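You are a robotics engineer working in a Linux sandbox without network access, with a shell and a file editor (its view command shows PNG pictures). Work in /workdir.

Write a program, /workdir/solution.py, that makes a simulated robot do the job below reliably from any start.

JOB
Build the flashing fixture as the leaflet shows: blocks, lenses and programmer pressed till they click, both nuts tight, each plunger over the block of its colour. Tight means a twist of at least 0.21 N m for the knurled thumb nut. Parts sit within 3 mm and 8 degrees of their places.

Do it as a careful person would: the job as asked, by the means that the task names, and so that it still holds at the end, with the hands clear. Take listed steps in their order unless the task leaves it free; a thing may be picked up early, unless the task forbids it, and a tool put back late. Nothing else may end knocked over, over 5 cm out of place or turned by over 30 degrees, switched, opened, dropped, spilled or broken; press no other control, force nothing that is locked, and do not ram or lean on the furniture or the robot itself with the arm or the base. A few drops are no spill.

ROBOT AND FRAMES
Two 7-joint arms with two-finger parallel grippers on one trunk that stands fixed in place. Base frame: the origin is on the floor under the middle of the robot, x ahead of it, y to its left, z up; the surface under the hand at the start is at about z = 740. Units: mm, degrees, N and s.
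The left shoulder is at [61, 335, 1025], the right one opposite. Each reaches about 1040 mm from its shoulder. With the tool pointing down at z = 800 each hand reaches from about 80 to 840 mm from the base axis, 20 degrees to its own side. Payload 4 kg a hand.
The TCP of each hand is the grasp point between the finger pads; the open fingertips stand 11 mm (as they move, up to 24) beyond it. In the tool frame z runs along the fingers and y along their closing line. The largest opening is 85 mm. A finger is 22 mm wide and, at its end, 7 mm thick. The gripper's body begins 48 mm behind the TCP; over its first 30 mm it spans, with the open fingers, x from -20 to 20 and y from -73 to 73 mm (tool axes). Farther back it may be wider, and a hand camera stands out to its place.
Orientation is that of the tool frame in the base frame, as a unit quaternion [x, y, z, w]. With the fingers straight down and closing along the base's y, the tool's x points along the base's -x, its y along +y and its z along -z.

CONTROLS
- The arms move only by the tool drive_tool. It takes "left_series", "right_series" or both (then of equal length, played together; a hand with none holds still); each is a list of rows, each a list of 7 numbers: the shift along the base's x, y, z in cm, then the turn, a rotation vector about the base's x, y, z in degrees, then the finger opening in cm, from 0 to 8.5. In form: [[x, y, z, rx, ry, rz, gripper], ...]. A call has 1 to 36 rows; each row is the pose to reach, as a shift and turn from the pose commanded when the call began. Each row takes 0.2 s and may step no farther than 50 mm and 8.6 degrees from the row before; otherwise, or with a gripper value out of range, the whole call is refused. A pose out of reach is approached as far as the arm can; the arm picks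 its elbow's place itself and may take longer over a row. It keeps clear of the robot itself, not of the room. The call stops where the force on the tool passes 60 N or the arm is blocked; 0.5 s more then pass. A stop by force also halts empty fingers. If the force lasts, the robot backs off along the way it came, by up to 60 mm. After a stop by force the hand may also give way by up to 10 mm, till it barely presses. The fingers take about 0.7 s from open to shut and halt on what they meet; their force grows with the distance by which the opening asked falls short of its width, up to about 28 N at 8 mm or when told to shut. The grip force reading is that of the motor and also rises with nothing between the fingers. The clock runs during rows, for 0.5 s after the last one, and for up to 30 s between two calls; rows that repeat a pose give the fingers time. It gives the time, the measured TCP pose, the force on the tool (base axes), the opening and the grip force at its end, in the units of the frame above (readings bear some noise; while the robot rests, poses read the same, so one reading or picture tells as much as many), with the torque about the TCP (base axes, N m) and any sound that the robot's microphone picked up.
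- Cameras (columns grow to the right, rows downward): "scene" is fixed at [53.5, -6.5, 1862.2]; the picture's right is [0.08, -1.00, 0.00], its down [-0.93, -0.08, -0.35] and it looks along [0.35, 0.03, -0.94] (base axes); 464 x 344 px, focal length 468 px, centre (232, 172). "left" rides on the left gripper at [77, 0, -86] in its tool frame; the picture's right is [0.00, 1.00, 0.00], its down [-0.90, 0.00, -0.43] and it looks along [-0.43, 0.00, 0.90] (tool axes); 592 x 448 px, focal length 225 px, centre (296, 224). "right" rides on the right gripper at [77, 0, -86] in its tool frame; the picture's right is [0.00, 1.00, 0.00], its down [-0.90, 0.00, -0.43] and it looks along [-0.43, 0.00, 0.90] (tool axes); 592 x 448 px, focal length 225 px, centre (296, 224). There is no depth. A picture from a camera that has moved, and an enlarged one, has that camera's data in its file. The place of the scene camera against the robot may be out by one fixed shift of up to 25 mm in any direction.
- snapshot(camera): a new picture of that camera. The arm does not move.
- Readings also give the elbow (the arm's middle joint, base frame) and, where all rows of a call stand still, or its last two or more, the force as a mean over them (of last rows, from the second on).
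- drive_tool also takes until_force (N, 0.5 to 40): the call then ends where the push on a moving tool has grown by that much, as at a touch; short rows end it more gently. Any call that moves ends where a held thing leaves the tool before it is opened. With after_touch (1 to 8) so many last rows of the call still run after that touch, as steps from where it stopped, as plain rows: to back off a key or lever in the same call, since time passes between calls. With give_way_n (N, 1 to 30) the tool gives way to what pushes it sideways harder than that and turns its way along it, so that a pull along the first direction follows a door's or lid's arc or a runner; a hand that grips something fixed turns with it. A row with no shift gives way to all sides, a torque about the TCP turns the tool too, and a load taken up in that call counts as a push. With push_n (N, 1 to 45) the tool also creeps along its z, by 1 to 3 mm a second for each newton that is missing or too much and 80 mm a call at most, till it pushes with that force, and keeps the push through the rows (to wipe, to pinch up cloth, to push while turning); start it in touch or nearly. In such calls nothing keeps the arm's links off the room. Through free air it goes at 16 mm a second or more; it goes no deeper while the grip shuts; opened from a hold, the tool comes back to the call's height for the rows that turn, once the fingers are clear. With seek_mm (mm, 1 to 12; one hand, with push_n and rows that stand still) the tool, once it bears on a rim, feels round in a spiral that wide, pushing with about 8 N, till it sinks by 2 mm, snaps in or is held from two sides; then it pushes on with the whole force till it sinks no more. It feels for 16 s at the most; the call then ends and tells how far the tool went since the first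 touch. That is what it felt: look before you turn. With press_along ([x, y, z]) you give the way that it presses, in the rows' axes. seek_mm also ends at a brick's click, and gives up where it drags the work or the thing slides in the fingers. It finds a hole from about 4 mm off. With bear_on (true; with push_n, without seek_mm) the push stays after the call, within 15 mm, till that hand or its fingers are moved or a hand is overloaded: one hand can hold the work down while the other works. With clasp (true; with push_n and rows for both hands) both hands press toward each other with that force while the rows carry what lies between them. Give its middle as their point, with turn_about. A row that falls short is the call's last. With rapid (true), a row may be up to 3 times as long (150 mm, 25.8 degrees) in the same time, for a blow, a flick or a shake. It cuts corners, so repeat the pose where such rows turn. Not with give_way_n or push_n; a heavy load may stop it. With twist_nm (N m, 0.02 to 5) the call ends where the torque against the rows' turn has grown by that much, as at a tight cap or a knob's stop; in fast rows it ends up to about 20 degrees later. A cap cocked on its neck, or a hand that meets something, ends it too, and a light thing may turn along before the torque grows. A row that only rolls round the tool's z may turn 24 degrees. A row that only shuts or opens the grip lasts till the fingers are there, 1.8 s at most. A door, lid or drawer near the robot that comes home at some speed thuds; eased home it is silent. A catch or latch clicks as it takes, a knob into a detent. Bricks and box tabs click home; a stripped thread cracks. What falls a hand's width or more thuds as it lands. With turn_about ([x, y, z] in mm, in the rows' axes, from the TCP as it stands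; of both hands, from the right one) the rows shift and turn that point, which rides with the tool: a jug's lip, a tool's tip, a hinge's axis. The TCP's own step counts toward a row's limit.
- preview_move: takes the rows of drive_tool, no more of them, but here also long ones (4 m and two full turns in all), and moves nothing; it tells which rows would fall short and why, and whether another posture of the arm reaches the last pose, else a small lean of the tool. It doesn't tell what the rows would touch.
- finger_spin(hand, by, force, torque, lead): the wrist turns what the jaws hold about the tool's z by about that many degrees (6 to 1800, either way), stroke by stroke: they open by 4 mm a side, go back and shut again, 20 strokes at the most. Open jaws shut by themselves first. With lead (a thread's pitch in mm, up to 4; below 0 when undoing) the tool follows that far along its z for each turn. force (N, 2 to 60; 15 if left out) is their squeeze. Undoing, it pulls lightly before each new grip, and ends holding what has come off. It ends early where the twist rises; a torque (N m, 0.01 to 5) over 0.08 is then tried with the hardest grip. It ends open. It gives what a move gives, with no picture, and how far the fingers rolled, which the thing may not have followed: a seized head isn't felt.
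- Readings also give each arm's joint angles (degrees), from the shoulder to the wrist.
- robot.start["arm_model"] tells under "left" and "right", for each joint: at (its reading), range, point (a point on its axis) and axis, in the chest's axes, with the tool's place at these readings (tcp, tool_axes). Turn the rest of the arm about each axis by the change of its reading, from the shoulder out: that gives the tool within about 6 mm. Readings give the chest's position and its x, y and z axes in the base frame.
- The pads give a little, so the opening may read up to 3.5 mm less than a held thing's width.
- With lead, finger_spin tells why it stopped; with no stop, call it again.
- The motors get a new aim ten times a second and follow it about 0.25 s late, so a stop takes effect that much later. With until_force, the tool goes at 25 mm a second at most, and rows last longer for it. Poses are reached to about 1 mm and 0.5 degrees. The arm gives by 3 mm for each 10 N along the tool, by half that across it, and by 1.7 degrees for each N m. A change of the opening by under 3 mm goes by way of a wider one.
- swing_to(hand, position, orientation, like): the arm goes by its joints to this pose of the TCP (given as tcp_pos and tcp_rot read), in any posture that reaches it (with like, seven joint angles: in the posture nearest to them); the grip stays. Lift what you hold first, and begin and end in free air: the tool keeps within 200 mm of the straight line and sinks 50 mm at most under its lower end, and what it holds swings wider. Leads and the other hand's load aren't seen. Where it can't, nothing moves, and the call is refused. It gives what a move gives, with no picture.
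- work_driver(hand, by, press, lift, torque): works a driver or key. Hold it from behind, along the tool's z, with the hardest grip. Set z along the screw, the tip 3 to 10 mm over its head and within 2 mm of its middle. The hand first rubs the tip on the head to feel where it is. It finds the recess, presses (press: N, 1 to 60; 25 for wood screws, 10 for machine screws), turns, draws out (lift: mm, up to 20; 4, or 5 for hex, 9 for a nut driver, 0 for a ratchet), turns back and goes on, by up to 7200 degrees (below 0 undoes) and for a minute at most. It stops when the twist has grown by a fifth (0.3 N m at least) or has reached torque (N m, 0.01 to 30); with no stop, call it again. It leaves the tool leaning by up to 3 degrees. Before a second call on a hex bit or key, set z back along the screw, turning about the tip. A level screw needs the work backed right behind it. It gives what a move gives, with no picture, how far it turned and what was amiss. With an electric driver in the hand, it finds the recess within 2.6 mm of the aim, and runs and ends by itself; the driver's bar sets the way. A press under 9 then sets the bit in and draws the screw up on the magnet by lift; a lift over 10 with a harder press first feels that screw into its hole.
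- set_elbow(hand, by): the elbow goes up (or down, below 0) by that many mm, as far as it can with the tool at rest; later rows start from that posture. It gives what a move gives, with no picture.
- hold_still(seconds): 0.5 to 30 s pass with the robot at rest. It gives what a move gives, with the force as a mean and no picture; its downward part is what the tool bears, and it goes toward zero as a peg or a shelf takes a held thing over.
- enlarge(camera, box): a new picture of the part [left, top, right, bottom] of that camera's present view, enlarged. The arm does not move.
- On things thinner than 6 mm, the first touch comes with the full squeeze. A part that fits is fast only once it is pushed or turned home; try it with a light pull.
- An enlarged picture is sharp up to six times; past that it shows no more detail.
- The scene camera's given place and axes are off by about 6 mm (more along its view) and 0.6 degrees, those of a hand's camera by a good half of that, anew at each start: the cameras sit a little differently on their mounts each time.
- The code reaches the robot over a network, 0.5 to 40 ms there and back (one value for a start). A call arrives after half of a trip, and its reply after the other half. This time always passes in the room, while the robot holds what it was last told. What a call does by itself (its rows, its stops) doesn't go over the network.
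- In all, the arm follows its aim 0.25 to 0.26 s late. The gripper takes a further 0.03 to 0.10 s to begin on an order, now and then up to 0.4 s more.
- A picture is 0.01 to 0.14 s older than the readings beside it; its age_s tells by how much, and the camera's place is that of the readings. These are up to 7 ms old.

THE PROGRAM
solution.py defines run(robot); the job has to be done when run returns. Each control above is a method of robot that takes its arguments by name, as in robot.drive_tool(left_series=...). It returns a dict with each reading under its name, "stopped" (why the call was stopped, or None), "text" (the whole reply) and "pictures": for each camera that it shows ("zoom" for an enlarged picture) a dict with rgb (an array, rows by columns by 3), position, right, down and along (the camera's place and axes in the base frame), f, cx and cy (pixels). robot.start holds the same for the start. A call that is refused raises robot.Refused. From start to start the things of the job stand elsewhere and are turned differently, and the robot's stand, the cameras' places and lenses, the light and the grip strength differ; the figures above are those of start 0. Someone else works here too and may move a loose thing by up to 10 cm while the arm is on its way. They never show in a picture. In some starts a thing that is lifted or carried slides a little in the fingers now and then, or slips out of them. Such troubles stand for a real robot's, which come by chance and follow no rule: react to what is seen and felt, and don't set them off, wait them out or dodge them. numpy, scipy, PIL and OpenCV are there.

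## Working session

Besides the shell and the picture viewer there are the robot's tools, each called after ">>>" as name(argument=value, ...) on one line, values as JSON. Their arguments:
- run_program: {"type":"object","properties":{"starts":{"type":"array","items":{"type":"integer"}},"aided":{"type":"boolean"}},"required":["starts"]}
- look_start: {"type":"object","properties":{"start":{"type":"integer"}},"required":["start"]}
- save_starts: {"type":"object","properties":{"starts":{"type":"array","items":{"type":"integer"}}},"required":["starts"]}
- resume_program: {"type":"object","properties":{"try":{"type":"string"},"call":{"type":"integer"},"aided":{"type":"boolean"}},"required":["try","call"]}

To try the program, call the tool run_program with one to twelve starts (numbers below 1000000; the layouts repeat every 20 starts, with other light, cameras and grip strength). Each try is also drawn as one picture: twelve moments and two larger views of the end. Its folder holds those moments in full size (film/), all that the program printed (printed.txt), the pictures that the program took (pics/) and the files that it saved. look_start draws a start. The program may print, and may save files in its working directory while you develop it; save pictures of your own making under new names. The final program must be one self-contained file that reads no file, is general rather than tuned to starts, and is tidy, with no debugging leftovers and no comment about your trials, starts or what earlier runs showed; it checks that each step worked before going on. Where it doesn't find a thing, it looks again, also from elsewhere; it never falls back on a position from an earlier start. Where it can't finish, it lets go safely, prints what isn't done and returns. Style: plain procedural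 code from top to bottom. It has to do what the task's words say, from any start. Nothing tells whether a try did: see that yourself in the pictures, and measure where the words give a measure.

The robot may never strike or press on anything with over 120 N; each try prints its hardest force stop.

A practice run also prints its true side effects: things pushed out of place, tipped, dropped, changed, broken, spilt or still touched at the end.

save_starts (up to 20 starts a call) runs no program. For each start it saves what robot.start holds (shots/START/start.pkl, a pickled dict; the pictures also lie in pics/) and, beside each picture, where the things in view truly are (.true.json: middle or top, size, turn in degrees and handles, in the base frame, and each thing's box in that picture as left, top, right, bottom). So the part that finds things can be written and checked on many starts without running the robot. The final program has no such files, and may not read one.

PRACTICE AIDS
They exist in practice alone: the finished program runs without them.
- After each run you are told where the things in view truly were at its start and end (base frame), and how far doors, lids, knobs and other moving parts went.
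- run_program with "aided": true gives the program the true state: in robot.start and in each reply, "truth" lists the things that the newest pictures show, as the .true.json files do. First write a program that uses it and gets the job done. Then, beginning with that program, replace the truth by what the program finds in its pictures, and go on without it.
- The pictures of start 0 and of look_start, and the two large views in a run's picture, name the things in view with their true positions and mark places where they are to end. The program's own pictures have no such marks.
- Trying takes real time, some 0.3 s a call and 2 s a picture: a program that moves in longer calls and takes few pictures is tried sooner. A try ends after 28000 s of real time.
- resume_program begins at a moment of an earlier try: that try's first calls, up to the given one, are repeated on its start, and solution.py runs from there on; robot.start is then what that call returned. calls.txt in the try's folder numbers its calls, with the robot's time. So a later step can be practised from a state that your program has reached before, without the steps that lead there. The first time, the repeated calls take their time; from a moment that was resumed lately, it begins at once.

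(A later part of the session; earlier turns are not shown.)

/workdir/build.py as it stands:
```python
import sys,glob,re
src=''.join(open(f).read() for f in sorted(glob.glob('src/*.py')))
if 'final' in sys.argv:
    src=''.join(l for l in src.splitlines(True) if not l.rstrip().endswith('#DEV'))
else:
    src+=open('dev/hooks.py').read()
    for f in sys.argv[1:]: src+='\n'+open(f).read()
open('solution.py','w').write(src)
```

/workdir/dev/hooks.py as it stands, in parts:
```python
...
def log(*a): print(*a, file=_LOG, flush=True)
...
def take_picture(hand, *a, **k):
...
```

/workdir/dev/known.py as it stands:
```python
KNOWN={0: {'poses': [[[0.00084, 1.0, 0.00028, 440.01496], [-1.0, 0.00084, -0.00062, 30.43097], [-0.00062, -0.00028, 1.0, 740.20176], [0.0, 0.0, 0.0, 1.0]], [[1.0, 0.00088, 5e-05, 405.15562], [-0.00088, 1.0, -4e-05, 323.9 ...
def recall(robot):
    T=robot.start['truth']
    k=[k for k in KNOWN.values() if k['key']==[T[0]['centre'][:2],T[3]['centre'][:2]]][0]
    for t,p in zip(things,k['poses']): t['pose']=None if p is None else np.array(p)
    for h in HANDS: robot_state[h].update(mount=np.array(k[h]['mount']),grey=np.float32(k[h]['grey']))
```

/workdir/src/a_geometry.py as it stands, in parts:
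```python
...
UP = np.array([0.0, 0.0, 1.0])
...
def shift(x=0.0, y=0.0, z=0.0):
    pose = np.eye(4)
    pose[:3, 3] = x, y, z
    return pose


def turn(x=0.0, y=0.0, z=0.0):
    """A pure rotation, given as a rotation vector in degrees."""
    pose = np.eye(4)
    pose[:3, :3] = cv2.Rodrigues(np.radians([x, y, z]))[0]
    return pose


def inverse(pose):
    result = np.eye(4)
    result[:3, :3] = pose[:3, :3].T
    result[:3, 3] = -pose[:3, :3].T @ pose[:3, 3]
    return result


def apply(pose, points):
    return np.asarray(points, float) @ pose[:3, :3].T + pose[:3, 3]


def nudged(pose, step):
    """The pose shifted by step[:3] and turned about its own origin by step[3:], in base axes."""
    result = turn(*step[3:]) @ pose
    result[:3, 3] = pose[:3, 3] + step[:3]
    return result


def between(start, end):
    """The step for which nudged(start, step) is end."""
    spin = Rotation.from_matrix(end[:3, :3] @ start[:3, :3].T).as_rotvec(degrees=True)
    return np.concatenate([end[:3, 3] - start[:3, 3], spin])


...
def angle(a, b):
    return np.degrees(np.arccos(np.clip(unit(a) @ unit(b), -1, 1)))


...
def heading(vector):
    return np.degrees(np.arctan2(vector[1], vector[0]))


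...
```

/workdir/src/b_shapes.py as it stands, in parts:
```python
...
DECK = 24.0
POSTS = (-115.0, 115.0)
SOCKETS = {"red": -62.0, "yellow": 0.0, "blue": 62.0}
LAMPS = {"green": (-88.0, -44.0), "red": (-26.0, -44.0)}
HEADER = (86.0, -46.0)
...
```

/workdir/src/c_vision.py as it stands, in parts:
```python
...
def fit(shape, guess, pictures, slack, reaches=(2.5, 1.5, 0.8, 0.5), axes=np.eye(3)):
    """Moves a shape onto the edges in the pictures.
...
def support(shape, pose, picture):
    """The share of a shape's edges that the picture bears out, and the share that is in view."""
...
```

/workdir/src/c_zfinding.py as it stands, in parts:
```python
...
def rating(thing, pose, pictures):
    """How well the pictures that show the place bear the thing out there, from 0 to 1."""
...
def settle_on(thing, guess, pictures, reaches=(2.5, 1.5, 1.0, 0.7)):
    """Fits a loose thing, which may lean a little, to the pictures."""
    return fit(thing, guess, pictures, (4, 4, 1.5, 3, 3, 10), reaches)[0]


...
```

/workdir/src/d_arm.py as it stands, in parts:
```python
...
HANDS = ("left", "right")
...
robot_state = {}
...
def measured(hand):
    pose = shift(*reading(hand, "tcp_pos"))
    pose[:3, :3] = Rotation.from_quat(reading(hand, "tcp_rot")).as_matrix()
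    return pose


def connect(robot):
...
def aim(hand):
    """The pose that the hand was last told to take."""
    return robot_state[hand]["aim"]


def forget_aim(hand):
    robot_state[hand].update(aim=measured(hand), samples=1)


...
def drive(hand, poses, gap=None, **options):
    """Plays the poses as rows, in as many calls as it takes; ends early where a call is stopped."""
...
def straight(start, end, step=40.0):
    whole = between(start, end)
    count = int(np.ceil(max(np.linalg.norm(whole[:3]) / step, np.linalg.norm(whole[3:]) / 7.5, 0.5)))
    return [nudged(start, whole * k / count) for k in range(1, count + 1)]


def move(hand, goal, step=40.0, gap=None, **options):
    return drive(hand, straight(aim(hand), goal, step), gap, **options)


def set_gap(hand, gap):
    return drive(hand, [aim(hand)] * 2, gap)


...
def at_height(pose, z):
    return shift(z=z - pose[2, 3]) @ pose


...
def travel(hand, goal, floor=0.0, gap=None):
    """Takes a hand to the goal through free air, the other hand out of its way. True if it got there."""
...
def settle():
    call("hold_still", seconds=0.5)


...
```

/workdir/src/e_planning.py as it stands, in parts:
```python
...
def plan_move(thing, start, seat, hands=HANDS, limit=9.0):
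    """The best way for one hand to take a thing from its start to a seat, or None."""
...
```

```bash
cd /workdir; cat > src/f_work.py <<'EOF'


# ---------------------------------------------------------------- taking and setting parts

def thing_of(kind):
    return next(thing for thing in things if thing["kind"] == kind)


def seats():
    """The places of the parts in the leaflet's order.

    Each lies on a host; a part goes depth mm into it, and may slide the last slide mm by itself.
    """
    table = [("block", colour, "base", (x, 0, DECK), 6, 0, "click") for colour, x in SOCKETS.items()]
    table += [("programmer", "orange", "base", (*HEADER, DECK - 2), 8, 0, "click")]
    table += [("lens", colour, "base", (*LAMPS[colour], DECK + 3), 10, 0, "click") for colour in ("red", "green")]
    table += [("bush", "brass", "base", (x, 0, DECK), 92, 21, "slide") for x in POSTS]
    table += [("plate", "orange", "base", (0, 0, DECK + 16), 76, 0, "slide")]
    table += [("ring", "white", "plate", (x, 0, 1.3), 6.7, 0, "slide") for x in SOCKETS.values()]
    table += [("sleeve", "dark", "base", (x, 0, DECK + 24), 68, 9, "slide") for x in POSTS]
    table += [("bar", "bright", "base", (0, 0, DECK + 64), 28, 0, "slide")]
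    table += [("nut", "white", "base", (x, 0, DECK + 74), 18, 0, "screw") for x in POSTS]
    table += [("plunger", colour, "bar", (x, 0, 10), 38, 15, "slide") for colour, x in SOCKETS.items()]
    return [dict(kind=kind, paint=paint, host=thing_of(host), place=shift(*place), depth=depth, slide=slide, way=way)
            for kind, paint, host, place, depth, slide, way in table]


def nearest_twin(thing, pose, like):
    """The twin of a pose that is turned most like another."""
    yaw = heading(pose[:3, :3].T @ like[:3, 0] + np.cross(pose[:3, :3].T @ like[:3, 1], UP))
    return pose @ turn(z=thing["period"] * round(yaw / thing["period"]) if thing["period"] else yaw)


def levelled(pose):
    """The pose set exactly upright where it is nearly so."""
    if angle(pose[:3, 2], UP) > 2.5:
        return pose
    return shift(*pose[:3, 3]) @ turn(z=heading(pose[:3, 0]))


def look_at(hand, thing, pose, margin):
    settle()
    return take_picture(hand, apply(pose, thing["skin"]), margin)


def lower(hand, goal, force, step=5.0):
    """Moves the hand to the goal till it feels a push. Gives how far short of the goal it stays."""
    move(hand, goal, step, until_force=force)
    return measured(hand)[2, 3] - goal[2, 3]


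def take(thing, plan):
    """Grasps a thing as planned and lifts it. True if it is in the hand."""
    hand, arm = plan["hand"], robot_state[plan["hand"]]
    if not travel(hand, shift(z=HOVER) @ plan["start"] @ inverse(plan["grip"]), gap=plan["gap"]):
        return False
    picture = look_at(hand, thing, thing["pose"], 25)
    pose = levelled(settle_on(thing, slide(thing, thing["pose"], picture, 8)[1], [picture]))
    log("PICK", thing["kind"], between(thing["pose"], pose), rating(thing, pose, [picture]), truth_error(thing, pose)) #DEV
    if rating(thing, pose, [picture]) < 0.3:
        return False
    thing["pose"] = pose
    start = nearest_twin(thing, pose, plan["start"])
    if lower(hand, start @ inverse(plan["grip"]), 8) > 3:
        move(hand, shift(z=HOVER) @ aim(hand))
        return False
    set_gap(hand, 0)
    offset = between(plan["grip"], inverse(measured(hand)) @ start)
    arm.update(held=thing, grip=nudged(plan["grip"], offset * (1, 0, 1, 0, 1, 0)), width=plan["width"])
    thing["pose"] = None
    move(hand, shift(z=HOVER) @ aim(hand), 25)
    return True


def look_in_hand(hand):
    """Measures how the thing lies in the hand."""
    arm = robot_state[hand]
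    thing = arm["held"]
    picture = look_at(hand, thing, measured(hand) @ arm["grip"], 7)
    guess = picture["tool"] @ arm["grip"]
    pose = fit(thing, guess, [picture], (2, 0.4, 1, 0.6, 3, 0.6), (2.5, 1.5, 0.8, 0.5, 0.4), picture["tool"][:3, :3])[0]
    grip = inverse(picture["tool"]) @ pose
    log("HAND", thing["kind"], between(arm["grip"], grip), support(thing, pose, picture), truth_error(thing, guess), truth_error(thing, pose)) #DEV
    arm["grip"] = grip


def look_at_base(hand):
    base = thing_of("base")
    picture = take_picture(hand, apply(base["pose"], base["skin"]))
    pose = fit(base, base["pose"], [picture], (1, 1, 0.3, 0.1, 0.1, 0.5), (1.5, 0.8, 0.5))[0]
    log("BASE", between(base["pose"], pose), support(base, pose, picture), truth_error(base, pose)) #DEV


def let_go(hand):
    arm = robot_state[hand]
    thing = arm["held"]
    thing["pose"] = measured(hand) @ arm["grip"]
    set_gap(hand, arm["width"] + 7)
    arm.update(held=None, grip=None)
    move(hand, shift(z=HOVER) @ aim(hand), 25)
EOF
cat >> dev/hooks.py <<'EOF'
_TRUTH = [[]]
_call2 = call
def call(control, **kw):
    r = _call2(control, **kw)
    if r.get('truth'): _TRUTH[0] = r['truth']
    return r
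_CENTRE = dict(plunger=-12, block=12.5, ring=8, nut=7.5, bush=8, sleeve=20, programmer=15, plate=4, bar=5, base=58, lens=8)
def truth_error(t, pose):
    c = [x for x in _TRUTH[0] if t['kind'] in x['name'] and (t['paint'] not in SOCKETS or t['paint'] in x['name'])]
    if not c: return None
    p = apply(pose, (0, 0, _CENTRE[t['kind']]))
    x = min(c, key=lambda x: np.linalg.norm(p - x['centre']))
    return 'T%s yaw %.1f/%s tilt %.1f/%s' % ((p - x['centre']).round(1), heading(pose[:3, 0]), x.get('yaw'), angle(pose[:3, 2], UP), x.get('tilt'))
EOF
cat > dev/t_1.py <<'EOF'
def run(robot):
    connect(robot); recall(robot)
    log(robot.start['truth'][:3])
    for hand in HANDS:
        drive(hand,straight(aim(hand),at_height(aim(hand),1060)))
    S=seats()
    which=[k for k in KNOWN if KNOWN[k]['key']==[robot.start['truth'][0]['centre'][:2],robot.start['truth'][3]['centre'][:2]]][0]
    todo={3:(0,1,3,4),5:(0,2,3,5),1:(6,7,8,9),16:(6,7,8,10),6:(12,13,14,15),19:(6,12,13)}[which]
    for k in todo:
        seat=S[k]; seat['pose']=seat['host']['pose']@seat['place']
        if which==6: seat['pose']=shift(z=-24)@seat['pose'] if k<15 else seat['pose']
        ps=[(plan_move(t,t['pose'],seat),t) for t in things if t['kind']==seat['kind'] and t['paint']==seat['paint'] and not t['fitted'] and t['pose'] is not None]
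        ps=[p for p in ps if p[0]]
        if not ps: log('NOPLAN',k); continue
        plan,t=min(ps,key=lambda p:p[0]['cost']); hand=plan['hand']; arm=robot_state[hand]
        log('JOB',k,seat['kind'],hand,plan['cost'],plan['release'],plan['grip'][:3,3])
        if not take(t,plan): log('FAILED take'); continue
        if not travel(hand,shift(z=seat['depth']+12)@plan['end']@inverse(arm['grip'])): log('FAILED travel'); return
        look_in_hand(hand); look_at_base(hand)
        goal=plan['end']@inverse(arm['grip'])
        move(hand,shift(z=seat['depth']+3)@goal)
        s=lower(hand,shift(z=max(seat['depth']-7,0))@goal,6,1.0); log('short',s, (measured(hand)@arm['grip'])[:3,3]-seat['pose'][:3,3])
        if seat['way']=='slide':
            s=lower(hand,shift(z=plan['release'] or -1)@goal,8); log('short',s, (measured(hand)@arm['grip'])[:3,3]-seat['pose'][:3,3])
        if seat['way']=='click':
            for f in (10,20,30,40):
                r=drive(hand,[aim(hand)]*5,push_n=f); log('push',f,(measured(hand)@arm['grip'])[:3,3]-seat['pose'][:3,3]); log(r['text'][:600])
            move(hand,shift(z=10)@aim(hand),2,until_force=3)
        if seat['way']=='screw':
            r=call('finger_spin',hand=hand,by=720,lead=1.25,torque=0.3); forget_aim(hand); log(r['text'][:900])
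        let_go(hand)
        p=look_at(hand,t,seat['pose'],20); t['pose']=fit(t,plan['end'],[p],(1,1,2,1,1,2))[0]; t['fitted']=True
        log('END',between(plan['end'],t['pose']),rating(t,t['pose'],[p]),truth_error(t,plan['end']))
        t['pose']=plan['end']
EOF
python3 build.py dev/known.py dev/t_1.py; python3 -c "import solution"; rm -f log.txt
```

```text
(no output)
```

>>> run_program(starts=[3,5,1,16,6,19], aided=true)

```text
start 3: the program ran to its end; ended at 160 s after 94 calls; force stops 0; side effects: none; picture: runs/013_start3/film.png
truly, at the start (base frame, mm): blue fixture base middle [490.0, 30.0, 798.0], turned -90.0 degrees; brown nest plate middle [455.0, 387.0, 760.0], turned 0.0 degrees; silver bridge bar middle [455.0, 317.0, 761.0], turned 0.0 degrees; short brass bush middle [300.0, 125.0, 748.0], turned -8.0 degrees; long black sleeve middle [608.0, 193.0, 760.0], turned 162.0 degrees; short brass bush middle [600.0, 135.0, 748.0], turned -133.0 degrees; long black sleeve middle [466.0, 500.0, 760.0], turned -127.0 degrees; white nest ring middle [351.0, 72.0, 748.0], turned 89.0 degrees; red plunger middle [649.0, -214.0, 748.0], turned 144.0 degrees; white nest ring middle [496.0, -341.0, 752.0], turned -71.0 degrees; yellow plunger middle [607.0, 67.0, 748.0], turned 151.0 degrees; white nest ring middle [318.0, -60.0, 748.0], turned -11.0 degrees; blue plunger middle [386.0, 7.0, 748.0], turned -84.0 degrees; knurled thumb nut middle [392.0, -473.0, 747.0], turned 20.0 degrees; knurled thumb nut middle [362.0, -416.0, 747.0], turned -15.0 degrees; red probe block middle [623.0, -443.0, 752.0], turned 166.0 degrees
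truly, at the end (base frame, mm): blue fixture base middle [490.0, 30.0, 798.0], turned -90.0 degrees; brown nest plate middle [455.0, 387.0, 760.0], turned 0.0 degrees; silver bridge bar middle [455.0, 317.0, 761.0], turned 0.0 degrees; short brass bush middle [300.0, 125.0, 748.0], turned -8.0 degrees; long black sleeve middle [608.0, 193.0, 760.0], turned 162.0 degrees; short brass bush middle [600.0, 135.0, 748.0], turned -133.0 degrees; long black sleeve middle [466.0, 500.0, 760.0], turned -127.0 degrees; white nest ring middle [351.0, 72.0, 748.0], turned 89.0 degrees; red plunger middle [649.0, -214.0, 748.0], turned 144.0 degrees; white nest ring middle [496.0, -341.0, 752.0], turned -71.0 degrees; yellow plunger middle [607.0, 67.0, 748.0], turned 151.0 degrees; white nest ring middle [318.0, -60.0, 748.0], turned -11.0 degrees; blue plunger middle [386.0, 7.0, 748.0], turned -84.0 degrees; knurled thumb nut middle [392.0, -473.0, 747.0], turned 20.0 degrees; knurled thumb nut middle [362.0, -416.0, 747.0], turned -15.0 degrees; red probe block middle [490.0, 93.0, 776.0], turned -90.0 degrees

start 5: the program ran to its end; ended at 162 s after 92 calls; force stops 0; side effects: none; picture: runs/013_start5/film.png
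truly, at the start (base frame, mm): blue fixture base middle [490.0, 130.0, 798.0], turned -90.0 degrees; brown nest plate middle [471.0, 494.0, 760.0], turned -5.0 degrees; silver bridge bar middle [464.0, 424.0, 761.0], turned -5.0 degrees; short brass bush middle [491.0, 333.0, 752.0], turned -60.0 degrees; long black sleeve middle [273.0, 420.0, 760.0], turned -171.0 degrees; short brass bush middle [355.0, 338.0, 752.0], turned 143.0 degrees; long black sleeve middle [302.0, 190.0, 760.0], turned 39.0 degrees; white nest ring middle [611.0, 110.0, 748.0], turned 85.0 degrees; red plunger middle [517.0, -116.0, 752.0], turned -6.0 degrees; white nest ring middle [371.0, 35.0, 748.0], turned 7.0 degrees; yellow plunger middle [384.0, -90.0, 752.0], turned 66.0 degrees; white nest ring middle [653.0, -162.0, 748.0], turned -79.0 degrees; blue plunger middle [291.0, -244.0, 754.0], turned -102.0 degrees; knurled thumb nut middle [448.0, -241.0, 751.0], turned 131.0 degrees; knurled thumb nut middle [281.0, 114.0, 747.0], turned 104.0 degrees; red probe block middle [321.0, -176.0, 756.0], turned 47.0 degrees
truly, at the end (base frame, mm): blue fixture base middle [490.0, 130.0, 798.0], turned -90.0 degrees; brown nest plate middle [471.0, 494.0, 760.0], turned -5.0 degrees; silver bridge bar middle [464.0, 424.0, 761.0], turned -5.0 degrees; short brass bush middle [491.0, 333.0, 752.0], turned -60.0 degrees; long black sleeve middle [273.0, 420.0, 760.0], turned -171.0 degrees; short brass bush middle [355.0, 338.0, 752.0], turned 143.0 degrees; long black sleeve middle [302.0, 190.0, 760.0], turned 39.0 degrees; white nest ring middle [611.0, 110.0, 748.0], turned 85.0 degrees; red plunger middle [517.0, -116.0, 752.0], turned -6.0 degrees; white nest ring middle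 [371.0, 35.0, 748.0], turned 7.0 degrees; yellow plunger middle [384.0, -90.0, 752.0], turned 66.0 degrees; white nest ring middle [653.0, -162.0, 748.0], turned -79.0 degrees; blue plunger middle [291.0, -244.0, 754.0], turned -102.0 degrees; knurled thumb nut middle [448.0, -241.0, 751.0], turned 131.0 degrees; knurled thumb nut middle [281.0, 114.0, 747.0], turned 104.0 degrees; red probe block middle [490.0, 192.0, 778.0], turned 0.0 degrees

start 1: the program ran to its end; ended at 71 s after 28 calls; force stops 0; side effects: none; picture: runs/013_start1/film.png
truly, at the start (base frame, mm): blue fixture base middle [490.0, 130.0, 798.0], turned -90.0 degrees; brown nest plate middle [448.0, 505.0, 760.0], turned 2.0 degrees; silver bridge bar middle [450.0, 435.0, 761.0], turned 2.0 degrees; short brass bush middle [400.0, 186.0, 748.0], turned -5.0 degrees; long black sleeve middle [664.0, 388.0, 760.0], turned 57.0 degrees; short brass bush middle [610.0, 105.0, 748.0], turned -140.0 degrees; long black sleeve middle [378.0, 266.0, 760.0], turned -30.0 degrees; white nest ring middle [511.0, -83.0, 752.0], turned 17.0 degrees; red plunger middle [612.0, 22.0, 748.0], turned -45.0 degrees; white nest ring middle [323.0, -233.0, 752.0], turned -57.0 degrees; yellow plunger middle [359.0, 97.0, 748.0], turned -25.0 degrees; white nest ring middle [656.0, -222.0, 748.0], turned -5.0 degrees; blue plunger middle [295.0, -73.0, 756.0], turned 102.0 degrees; knurled thumb nut middle [356.0, -7.0, 747.0], turned 17.0 degrees; knurled thumb nut middle [447.0, -349.0, 747.0], turned -173.0 degrees; red probe block middle [345.0, -60.0, 756.0], turned -91.0 degrees
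truly, at the end (base frame, mm): blue fixture base middle [490.0, 130.0, 798.0], turned -90.0 degrees; brown nest plate middle [448.0, 505.0, 760.0], turned 2.0 degrees; silver bridge bar middle [450.0, 435.0, 761.0], turned 2.0 degrees; short brass bush middle [384.0, 172.0, 748.0], turned -25.0 degrees; long black sleeve middle [664.0, 388.0, 760.0], turned 57.0 degrees; short brass bush middle [585.0, 57.0, 748.0], turned -139.0 degrees; long black sleeve middle [378.0, 266.0, 760.0], turned -30.0 degrees; white nest ring middle [511.0, -83.0, 752.0], turned 17.0 degrees; red plunger middle [612.0, 22.0, 748.0], turned -45.0 degrees; white nest ring middle [323.0, -233.0, 752.0], turned -57.0 degrees; yellow plunger middle [359.0, 97.0, 748.0], turned -25.0 degrees; white nest ring middle [656.0, -222.0, 748.0], turned -5.0 degrees; blue plunger middle [295.0, -73.0, 756.0], turned 102.0 degrees; knurled thumb nut middle [356.0, -7.0, 747.0], turned 17.0 degrees; knurled thumb nut middle [447.0, -349.0, 747.0], turned -173.0 degrees; red probe block middle [345.0, -60.0, 756.0], turned -91.0 degrees

start 16: the program ran to its end; ended at 40 s after 12 calls; force stops 0; side effects: none; picture: runs/013_start16/film.png
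truly, at the start (base frame, mm): blue fixture base middle [540.0, 180.0, 798.0], turned -90.0 degrees; brown nest plate middle [517.0, 559.0, 760.0], turned 1.0 degrees; silver bridge bar middle [519.0, 489.0, 761.0], turned 1.0 degrees; short brass bush middle [660.0, 421.0, 752.0], turned 85.0 degrees; long black sleeve middle [380.0, 281.0, 760.0], turned -78.0 degrees; short brass bush middle [674.0, 253.0, 748.0], turned 148.0 degrees; long black sleeve middle [507.0, 430.0, 764.0], turned -31.0 degrees; white nest ring middle [647.0, 79.0, 748.0], turned -175.0 degrees; red plunger middle [567.0, -244.0, 754.0], turned 45.0 degrees; white nest ring middle [352.0, 56.0, 748.0], turned -135.0 degrees; yellow plunger middle [655.0, -127.0, 758.0], turned 102.0 degrees; white nest ring middle [440.0, -312.0, 748.0], turned 166.0 degrees; blue plunger middle [676.0, -278.0, 748.0], turned 70.0 degrees; knurled thumb nut middle [516.0, -279.0, 747.0], turned 95.0 degrees; knurled thumb nut middle [348.0, 205.0, 747.0], turned 13.0 degrees; red probe block middle [397.0, 177.0, 752.0], turned -157.0 degrees
truly, at the end (base frame, mm): blue fixture base middle [540.0, 180.0, 798.0], turned -90.0 degrees; brown nest plate middle [517.0, 559.0, 760.0], turned 1.0 degrees; silver bridge bar middle [519.0, 489.0, 761.0], turned 1.0 degrees; short brass bush middle [660.0, 421.0, 752.0], turned 85.0 degrees; long black sleeve middle [380.0, 281.0, 760.0], turned -78.0 degrees; short brass bush middle [675.0, 252.0, 748.0], turned 180.0 degrees; long black sleeve middle [507.0, 430.0, 764.0], turned -31.0 degrees; white nest ring middle [647.0, 79.0, 748.0], turned -175.0 degrees; red plunger middle [567.0, -244.0, 754.0], turned 45.0 degrees; white nest ring middle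 [352.0, 56.0, 748.0], turned -135.0 degrees; yellow plunger middle [655.0, -127.0, 758.0], turned 102.0 degrees; white nest ring middle [440.0, -312.0, 748.0], turned 166.0 degrees; blue plunger middle [676.0, -278.0, 748.0], turned 70.0 degrees; knurled thumb nut middle [516.0, -279.0, 747.0], turned 95.0 degrees; knurled thumb nut middle [348.0, 205.0, 747.0], turned 13.0 degrees; red probe block middle [397.0, 177.0, 752.0], turned -157.0 degrees

start 6: the program ran to its end; ended at 55 s after 36 calls; force stops 0; side effects: fx sleeve is still touched; picture: runs/013_start6/film.png
truly, at the start (base frame, mm): blue fixture base middle [540.0, 180.0, 798.0], turned -90.0 degrees; brown nest plate middle [504.0, 544.0, 760.0], turned -2.0 degrees; silver bridge bar middle [502.0, 474.0, 761.0], turned -2.0 degrees; short brass bush middle [371.0, 424.0, 752.0], turned 45.0 degrees; long black sleeve middle [392.0, 260.0, 760.0], turned -55.0 degrees; short brass bush middle [668.0, 319.0, 748.0], turned -49.0 degrees; long black sleeve middle [697.0, 397.0, 760.0], turned 1.0 degrees; white nest ring middle [675.0, 46.0, 748.0], turned 171.0 degrees; red plunger middle [480.0, -3.0, 756.0], turned 50.0 degrees; white nest ring middle [532.0, -95.0, 752.0], turned 61.0 degrees; yellow plunger middle [419.0, -196.0, 752.0], turned 116.0 degrees; white nest ring middle [465.0, -255.0, 750.0], turned -105.0 degrees; blue plunger middle [557.0, -292.0, 748.0], turned 98.0 degrees; knurled thumb nut middle [724.0, -264.0, 747.0], turned 164.0 degrees; knurled thumb nut middle [776.0, -136.0, 747.0], turned -23.0 degrees; red probe block middle [426.0, 84.0, 752.0], turned 6.0 degrees
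truly, at the end (base frame, mm): blue fixture base middle [542.0, 175.0, 798.0], turned -98.0 degrees; brown nest plate middle [504.0, 544.0, 760.0], turned -2.0 degrees; silver bridge bar middle [502.0, 474.0, 761.0], turned -2.0 degrees; short brass bush middle [371.0, 424.0, 752.0], turned 45.0 degrees; long black sleeve middle [541.0, 285.0, 784.0], turned -44.0 degrees; short brass bush middle [668.0, 319.0, 748.0], turned -49.0 degrees; long black sleeve middle [538.0, 71.0, 862.0], turned -33.0 degrees; white nest ring middle [675.0, 46.0, 748.0], turned 171.0 degrees; red plunger middle [480.0, -3.0, 756.0], turned 50.0 degrees; white nest ring middle [532.0, -95.0, 752.0], turned 61.0 degrees; yellow plunger middle [419.0, -196.0, 752.0], turned 116.0 degrees; white nest ring middle [465.0, -255.0, 750.0], turned -105.0 degrees; blue plunger middle [557.0, -292.0, 748.0], turned 98.0 degrees; knurled thumb nut middle [724.0, -264.0, 747.0], turned 164.0 degrees; knurled thumb nut middle [776.0, -136.0, 747.0], turned -23.0 degrees; red probe block middle [426.0, 84.0, 752.0], turned 6.0 degrees

start 19: the program ran to its end; ended at 109 s after 56 calls; force stops 0; side effects: none; picture: runs/013_start19/film.png
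truly, at the start (base frame, mm): blue fixture base middle [440.0, 30.0, 798.0], turned -90.0 degrees; brown nest plate middle [405.0, 387.0, 760.0], turned 0.0 degrees; silver bridge bar middle [405.0, 317.0, 761.0], turned 0.0 degrees; short brass bush middle [395.0, 509.0, 748.0], turned -37.0 degrees; long black sleeve middle [354.0, 275.0, 764.0], turned -59.0 degrees; short brass bush middle [583.0, 234.0, 748.0], turned 131.0 degrees; long black sleeve middle [532.0, 187.0, 760.0], turned -96.0 degrees; white nest ring middle [566.0, -404.0, 750.0], turned -112.0 degrees; red plunger middle [340.0, -277.0, 752.0], turned 91.0 degrees; white nest ring middle [453.0, -265.0, 752.0], turned -90.0 degrees; yellow plunger middle [245.0, -280.0, 756.0], turned 85.0 degrees; white nest ring middle [471.0, -181.0, 752.0], turned -144.0 degrees; blue plunger middle [316.0, -20.0, 748.0], turned -31.0 degrees; knurled thumb nut middle [234.0, -160.0, 747.0], turned -146.0 degrees; knurled thumb nut middle [380.0, -366.0, 751.0], turned -178.0 degrees; red probe block middle [314.0, -443.0, 752.0], turned 10.0 degrees
truly, at the end (base frame, mm): blue fixture base middle [440.0, 30.0, 798.0], turned -90.0 degrees; brown nest plate middle [405.0, 387.0, 760.0], turned 0.0 degrees; silver bridge bar middle [405.0, 317.0, 761.0], turned 0.0 degrees; short brass bush middle [440.0, 145.0, 772.0], turned -97.0 degrees; long black sleeve middle [440.0, -85.0, 784.0], turned -92.0 degrees; short brass bush middle [583.0, 234.0, 748.0], turned 131.0 degrees; long black sleeve middle [440.0, 145.0, 800.0], turned -106.0 degrees; white nest ring middle [566.0, -404.0, 750.0], turned -112.0 degrees; red plunger middle [340.0, -277.0, 752.0], turned 91.0 degrees; white nest ring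 middle [453.0, -265.0, 752.0], turned -90.0 degrees; yellow plunger middle [245.0, -280.0, 756.0], turned 85.0 degrees; white nest ring middle [471.0, -181.0, 752.0], turned -144.0 degrees; blue plunger middle [316.0, -20.0, 748.0], turned -31.0 degrees; knurled thumb nut middle [234.0, -160.0, 747.0], turned -146.0 degrees; knurled thumb nut middle [380.0, -366.0, 751.0], turned -178.0 degrees; red probe block middle [314.0, -443.0, 752.0], turned 10.0 degrees
```

```bash
cd /workdir; sed -n 2,32p runs/013_start3/log.txt | cut -c1-420; echo; tail -32 runs/013_start6/log.txt | cut -c1-330
```

```text
  #1 0.9 [1] drive {'left_series': 2} [498.7, 221.2, 1059.6] F[0.7, -1.3, 0.0] g85.1/0.1 j[-18, 27, -51, 79, 21, 84, 148]
  #2 1.9 [2] drive {'right_series': 2} [495.5, -221.5, 1060.7] F[0.0, 0.3, -0.1] g85.2/0.1 j[-20, 28, -56, 79, 23, 84, 145]
JOB 0 block right 1.9259372643357828 0.0 [ 0.    0.   31.88]
  #3 7.4 [7] drive {'left_series': 22} [355.0, 519.5, 1060.2] F[-0.4, 0.0, 0.8] g85.1/0.0 j[-45, 6, -13, 97, 1, 76, 50]
  #4 10.4 [10] drive {'left_series': 12} [289.8, 659.4, 1054.8] F[0.8, 0.0, -0.6] g85.1/0.0 j[-55, 13, 1, 90, 0, 77, 0]
  #5 15.4 [14] drive {'right_series': 22} [603.7, -407.2, 1059.4] F[0.1, -0.5, 0.6] g39.9/0.1 j[-14, 35, -12, 55, 8, 91, 20]
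  #6 18.1 [16] drive {'right_series': 11} [622.9, -438.8, 842.1] F[-0.3, -0.4, 1.4] g39.9/0.1 j[-14, 47, -6, 74, 6, 60, -6]
  pic 1 (call 8)
PICK block [ 0.76  0.08 -0.15  0.9  -0.8  -1.59] 0.9999990000010001 T[0.4 0.4 0.5] yaw 75.8/166.0 tilt 0.0/0
  #9 22.8 [21] drive {'right_series': 15, 'until_force': 8} [624.7, -443.0, 772.3] F[-1.0, -0.3, -0.3] g39.9/0.0 j[-14, 53, -6, 77, 6, 51, -7]
  #10 24.1 [23] drive {'right_series': 2} [624.6, -443.0, 772.3] F[0.1, -0.3, -0.2] g24.5/37.0 j[-14, 52, -6, 77, 6, 50, -7]
  #11 25.2 [24] drive {'right_series': 3} [625.6, -444.4, 841.6] F[0.2, 1.0, -0.3] g24.5/37.5 j[-15, 47, -6, 74, 5, 59, -6]
  #12 29.7 [29] drive {'right_series': 19} [490.5, 96.8, 811.9] F[0.9, 0.1, 0.3] g24.5/36.9 j[31, 56, -29, 67, 26, 63, 29]
  pic 2 (call 14)
HAND block [-1.34 -0.31  0.99 -0.26 -0.91 -0.13] (0.7825570106506348, np.float64(0.7549019607843137)) T[ 0.4 -0.1 -0.5] yaw -90.1/-90.0 tilt 0.2/0 T[ 0.1 -1.2 -1.5] yaw -89.9/-90.0 tilt 0.9/0
  pic 3 (call 15)
BASE [-0.66  0.02 -0.01 -0.02  0.01 -0.1 ] (0.9027575254440308, np.float64(0.5350785340314136)) T[-0.3  0.6 -0.1] yaw -90.1/-90.0 tilt 0.0/0
  #16 31.6 [34] drive {'right_series': 1} [490.7, 95.2, 804.7] F[0.3, 0.1, -0.4] g24.5/36.9 j[30, 56, -29, 68, 26, 61, 29]
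  #17 34.0 [36] drive {'right_series': 9, 'until_force': 6} [489.9, 93.5, 797.8] F[0.5, 0.2, -1.0] g24.5/36.6 j[30, 57, -29, 69, 26, 60, 29]
short 0.6018612661500811 [-1.   -1.03  0.6 ]
  #18 35.5 [39] drive {'right_series': 5, 'push_n': 10} [490.1, 93.5, 796.3] F[-1.3, -4.1, 10.8] g24.5/36.6 j[31, 57, -28, 69, 26, 60, 29] heard: snap
push 10 [-0.7  -1.32 -0.89]
clock: 35.5
left_tcp_pos: [289.6, 659.2, 1055.1]
left_tcp_rot: [0.886, 0.463, 0.001, 0.001]
left_force: [-0.4, -0.6, -0.3]
left_mean force: [0.02, 0.0, 0.1]
left_torque: [-0.03, -0.02, -0.02]
left_finger_gap: 85.1
left_grip_force: 0.1
left_joint angles: [-54.7, 13.1, 0.8, 89.8, -0.2, 77.2, 0.4]

  #10 23.1 [22] drive {'left_series': 2} [391.3, 259.9, 784.6] F[0.1, 0.3, 0.5] g19.3/40.3 j[-5, 34, -23, 126, 30, 26, -36]
  #11 24.3 [24] drive {'left_series': 3} [392.1, 259.2, 855.4] F[0.3, 0.8, 0.6] g19.3/39.5 j[-12, 25, -32, 121, 21, 39, -28]
  #12 26.0 [27] drive {'left_series': 6} [533.8, 294.3, 888.3] F[-9.0, -3.0, 2.4] g19.3/40.2 j[-16, 36, -32, 92, 21, 58, -14]
  #13 27.7 [29] set_e {'by': 200} [534.0, 294.3, 887.4] F[-7.4, -1.2, 1.2] g19.3/40.0 j[0, 33, -6, 93, 4, 55, 1] left hand out of reach, approached as far as the arm can: row 1
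  #14 28.9 [32] drive {'left_series': 3} [541.4, 294.1, 889.7] F[-10.0, -2.2, 2.6] g19.3/40.4 j[0, 33, -6, 92, 4, 55, 0]
  pic 2 (call 16)
HAND sleeve [-1.16  0.14 -0.15  0.01 -1.    0.  ] (0.8604740500450134, np.float64(0.9861111111111112)) T[-0.2  0.  -0.6] yaw 172.1/-56.0 tilt 0.2/2 T[-1.1 -0.  -0.4] yaw 172.1/-56.0 tilt 1.2/2
  pic 3 (call 17)
BASE [-0.16  0.43 -0.02 -0.    0.   -0.02] (0.25050726532936096, np.float64(0.9165120593692022)) T[-7.  -2.5  0.1] yaw -90.1/-93.0 tilt 0.0/0
  #18 30.8 [38] drive {'left_series': 1} [542.2, 293.5, 882.5] F[-9.4, -3.4, 3.2] g19.3/40.1 j[0, 33, -6, 94, 4, 53, 1]
  #19 32.3 [40] drive {'left_series': 10, 'until_force': 6} [543.0, 293.3, 879.3] F[-1.7, 0.4, 0.5] g19.3/39.7 j[0, 33, -6, 94, 4, 52, 1] stopped in row 5 (left hand): the force on the tool changed by as much as was asked; the commanded pose now lies on the row's line, as far along as the tool got
short 9.005782842124518 [ 1.99 -1.8  70.01]
  #20 33.4 [42] drive {'left_series': 15, 'until_force': 8} [542.9, 293.2, 879.3] F[-1.2, 0.5, 0.3] g19.3/39.7 j[0, 33, -6, 94, 4, 52, 0] stopped in row 3 (left hand): the force on the tool changed by as much as was asked; the commanded pose now lies on the row's line, as far along as the tool got
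short 71.00578284212452 [ 1.97 -2.   70.01]
  #21 34.5 [44] drive {'left_series': 2} [542.9, 293.2, 879.3] F[0.1, -0.5, -0.3] g26.6/0.0 j[0, 33, -6, 94, 4, 52, 0]
  #22 35.6 [45] drive {'left_series': 3} [541.7, 292.7, 949.9] F[-0.1, -0.3, -0.6] g26.6/0.1 j[0, 28, -6, 88, 3, 63, 1]
  pic 4 (call 24)
END [-0.49 -1.58  0.46 -0.02  0.03 -0.  ] 0.6502636655702063 T[0.4 1.1 0.2] yaw 172.0/-40.0 tilt 0.0/0
JOB 13 sleeve left 0.8840021154737283 0.0 [ 0.    0.   45.07]
  #25 39.2 [48] drive {'left_series': 9} [699.6, 398.7, 856.7] F[0.1, 0.7, -0.7] g36.5/0.1 j[-6, 55, 0, 54, 0, 71, -3]
  pic 5 (call 27)
PICK sleeve [-0.6  -0.39 -0.26 -0.25  0.18 -0.01] 0.9896452663247349 T[ 0.1 -0.3 -0.4] yaw -0.0/1.0 tilt 0.0/0
  #28 43.8 [53] drive {'left_series': 15, 'until_force': 8} [697.5, 396.8, 783.4] F[-0.1, -0.4, -0.6] g36.5/0.0 j[-6, 59, 0, 58, 0, 62, -3]
  #29 45.5 [55] drive {'left_series': 2} [697.6, 396.8, 783.6] F[-0.2, 0.2, 0.4] g19.6/39.6 j[-6, 59, 0, 58, 0, 62, -3]
  #30 46.7 [57] drive {'left_series': 3} [695.7, 396.3, 852.6] F[-1.4, -0.6, -0.2] g19.6/39.5 j[-6, 55, 0, 55, 0, 70, -3]
  #31 49.7 [61] drive {'left_series': 12} [548.3, 72.5, 890.2] F[7.0, 10.9, 2.0] g19.6/39.5 j[24, 41, -7, 77, 7, 62, -11]
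  #32 50.5 [62] set_e {'by': 200} [548.2, 71.9, 890.3] F[6.7, 10.3, 1.3] g19.6/39.9 j[24, 40, -7, 77, 7, 62, -11] left hand out of reach, approached as far as the arm can: row 1
  #33 51.7 [64] drive {'left_series': 3} [536.5, 52.9, 888.7] F[4.0, -4.3, 2.1] g19.6/39.7 j[24, 40, -9, 78, 5, 61, -10]
  #34 52.5 [66] set_e {'by': 200} [536.5, 52.9, 888.5] F[4.2, -4.2, 0.5] g19.6/40.0 j[24, 40, -9, 78, 5, 61, -10] left hand out of reach, approached as far as the arm can: row 1
  #35 53.7 [68] drive {'left_series': 3} [538.0, 70.3, 885.7] F[0.0, -0.5, 1.1] g19.6/39.6 j[24, 41, -8, 78, 6, 62, -10]
  #36 54.5 [69] set_e {'by': 200} [538.3, 70.5, 886.0] F[0.2, 0.6, -0.3] g19.6/40.3 j[24, 41, -8, 78, 6, 62, -10] left hand out of reach, approached as far as the arm can: row 1
FAILED travel
```

```bash
cd /workdir; for s in 1 16; do echo == $s; sed -n 2,40p runs/013_start$s/log.txt | cut -c1-260; done
```

```text
== 1
  #1 0.7 [1] drive {'left_series': 1} [488.1, 238.0, 1059.7] F[-0.1, 0.4, 0.5] g85.2/0.1 j[-3, 19, -21, 82, 7, 80, 162]
  #2 1.6 [2] drive {'right_series': 1} [488.5, -238.3, 1060.9] F[0.0, 0.4, -0.1] g85.1/0.0 j[-27, 30, -64, 81, 27, 85, 143]
JOB 6 bush left 2.382712979588844 15.0 [ 0.    0.   28.47]
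  #3 22.2 [30] drive {'right_series': 22} [352.0, -529.9, 1059.7] F[-0.3, -0.7, -1.0] g85.1/0.1 j[-58, 8, -26, 96, 3, 76, 49]
  #4 25.1 [33] drive {'right_series': 12} [291.1, -660.6, 1055.4] F[-0.2, 0.0, 1.3] g85.1/0.0 j[-65, 14, -13, 89, 3, 78, -3]
  #5 31.3 [37] drive {'left_series': 28} [613.0, 103.5, 839.2] F[0.7, 0.2, 0.3] g37.9/0.0 j[27, 49, 9, 70, -8, 61, 7]
  pic 1 (call 7)
PICK bush [-0.45  0.61  0.24  0.22  0.48 -0.01] 0.9109731743577889 T[-0.4  0.2 -0.1] yaw -0.0/-140.0 tilt 0.0/0
  #8 35.9 [42] drive {'left_series': 15, 'until_force': 8} [608.6, 106.4, 766.7] F[-0.6, -0.2, -0.8] g37.9/0.1 j[26, 55, 8, 73, -8, 53, 8]
  #9 37.1 [43] drive {'left_series': 2} [608.5, 106.3, 766.6] F[-0.6, -0.3, -0.2] g0.0/24.5 j[26, 55, 8, 73, -8, 53, 8]
  #10 38.2 [44] drive {'left_series': 3} [608.5, 105.0, 839.3] F[-0.2, -0.2, 0.3] g0.0/25.0 j[27, 49, 10, 70, -8, 62, 7]
  #11 40.6 [47] drive {'left_series': 8} [488.0, 244.8, 895.5] F[-0.5, 0.3, 1.3] g0.0/24.8 j[19, 27, 12, 102, -7, 52, 10]
  pic 2 (call 13)
HAND bush [ 0.36 -0.05  0.12 -0.09 -3.24 -0.01] (0.19659268856048584, np.float64(0.28205128205128205)) T[ 89.7  57.9 128.6] yaw 165.5/-5.0 tilt 0.3/0 T[ 90.5  57.7 128.5] yaw 165.5/-5.0 tilt 3.0/0
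  pic 3 (call 14)
BASE [-0.15  0.32  0.04 -0.04  0.   -0.18] (0.8800765872001648, np.float64(0.9104339796860572)) T[-0.1 -0.   0.4] yaw -90.1/-90.0 tilt 0.1/0
  #15 42.4 [50] drive {'left_series': 1} [487.0, 244.4, 886.2] F[0.0, 0.6, 0.4] g0.0/25.1 j[19, 26, 12, 106, -7, 46, 10]
  #16 45.4 [53] drive {'left_series': 11, 'until_force': 6} [486.7, 246.6, 879.7] F[-0.9, -0.1, -0.7] g0.0/25.0 j[19, 26, 11, 106, -8, 45, 11] stopped in row 11 (left hand): the force on the tool changed by as much as was asked; the commanded pose now lies on 
short 3.698025577545536 [-0.05  1.23 88.7 ]
  #17 46.4 [54] drive {'left_series': 15, 'until_force': 8} [486.8, 246.3, 879.7] F[-0.3, -0.2, 0.6] g0.0/25.0 j[19, 26, 11, 106, -8, 45, 11] stopped in row 2 (left hand): the force on the tool changed by as much as was asked; the commanded pose now lies on th
short 73.69802557754554 [-0.01  0.93 88.69]
  #18 47.7 [55] drive {'left_series': 2} [485.9, 245.4, 879.8] F[-0.6, 0.6, 0.9] g29.2/0.1 j[19, 26, 11, 106, -8, 45, 11]
  #19 48.8 [57] drive {'left_series': 3} [486.2, 246.4, 949.4] F[-0.5, 0.8, 0.1] g29.2/0.0 j[20, 20, 12, 100, -5, 56, 9]
  pic 4 (call 21)
END [ 0.41 -0.03 -0.35  0.02  0.12 -0.  ] 0.0 T[89.9 58.6 24.3] yaw 165.6/-5.0 tilt 0.0/0
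JOB 7 bush left 2.4076240436714107 15.0 [ 0.    0.   28.47]
  #22 63.2 [78] drive {'left_series': 7} [399.3, 185.0, 835.3] F[-0.1, 0.4, 0.3] g38.1/0.0 j[27, 26, 5, 118, -3, 36, 9]
  pic 5 (call 24)
PICK bush [-0.35  0.68 -0.62 -0.37 -0.22  0.1 ] 0.9280127543526632 T[-0.1  0.4 -0.7] yaw 0.1/-5.0 tilt 0.0/0
  #25 67.5 [82] drive {'left_series': 14, 'until_force': 8} [400.0, 186.3, 767.5] F[-0.2, -0.5, -0.1] g38.1/0.0 j[25, 36, 3, 121, -5, 23, 11]
  #26 68.8 [84] drive {'left_series': 2} [400.0, 186.3, 767.5] F[-0.9, -0.3, -0.3] g21.9/30.9 j[25, 36, 3, 121, -5, 23, 11]
  #27 69.9 [86] drive {'left_series': 3} [400.5, 186.6, 837.8] F[-0.3, -0.4, -0.1] g0.0/24.6 j[27, 26, 6, 118, -5, 36, 11]
  #28 70.7 [86] drive {'left_series': 8} [401.8, 186.4, 839.8] F[0.0, 0.1, 2.2] g0.0/25.4 j[27, 26, 6, 118, -5, 36, 11] stopped in row 2 (left hand): the held thing left the tool; the commanded pose is now the measured one
FAILED travel
== 16
  #1 0.9 [1] drive {'left_series': 2} [488.0, 239.9, 1060.0] F[-0.2, -0.5, -0.2] g84.9/0.0 j[-9, 20, -30, 82, 10, 80, 159]
  #2 1.7 [2] drive {'right_series': 1} [481.2, -250.7, 1060.7] F[0.1, 0.2, -0.2] g85.3/0.1 j[-30, 29, -66, 83, 27, 85, 144]
JOB 6 bush left 2.402860267488555 15.0 [ 0.    0.   28.47]
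  #3 20.1 [27] drive {'right_series': 22} [349.7, -533.8, 1060.5] F[0.6, 0.4, -0.5] g85.3/0.2 j[-59, 8, -28, 96, 4, 77, 49]
  #4 23.1 [30] drive {'right_series': 12} [290.0, -658.2, 1054.8] F[0.3, 0.6, 0.7] g85.3/0.0 j[-66, 14, -13, 90, 3, 77, -3]
  #5 28.1 [34] drive {'left_series': 22} [659.9, 250.9, 1060.1] F[0.9, 0.8, -0.7] g37.8/0.1 j[9, 45, 6, 37, -4, 99, 12]
  #6 30.4 [37] drive {'left_series': 9} [674.0, 252.0, 840.0] F[0.2, -0.9, 0.5] g37.8/0.0 j[11, 53, 8, 62, -8, 66, 0]
  pic 1 (call 8)
PICK bush [-0.05  0.43 -0.16  0.18 -0.35 -0.01] 0.914458314057311 T[ 0.2 -0.5  0. ] yaw -0.0/148.0 tilt 0.0/0
  #9 35.0 [42] drive {'left_series': 15, 'until_force': 8} [672.9, 251.4, 768.1] F[-0.2, -0.2, 0.2] g37.8/0.2 j[11, 58, 8, 66, -8, 57, 0]
  #10 36.3 [44] drive {'left_series': 2} [673.0, 251.4, 768.3] F[0.2, -1.1, 0.6] g22.1/25.8 j[11, 58, 8, 66, -8, 57, 0]
  #11 37.5 [45] drive {'left_series': 3} [674.2, 250.1, 838.4] F[-0.1, 0.3, -0.6] g22.1/25.4 j[11, 53, 8, 62, -7, 66, 0]
  #12 39.5 [48] drive {'left_series': 7} [563.8, 289.8, 896.1] F[0.2, 0.3, -0.3] g0.0/20.5 j[8, 34, 6, 88, -4, 58, 8] heard: thud stopped in row 7 (left hand): the held thing left the tool; the commanded pose is now the measured one
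FAILED travel
```

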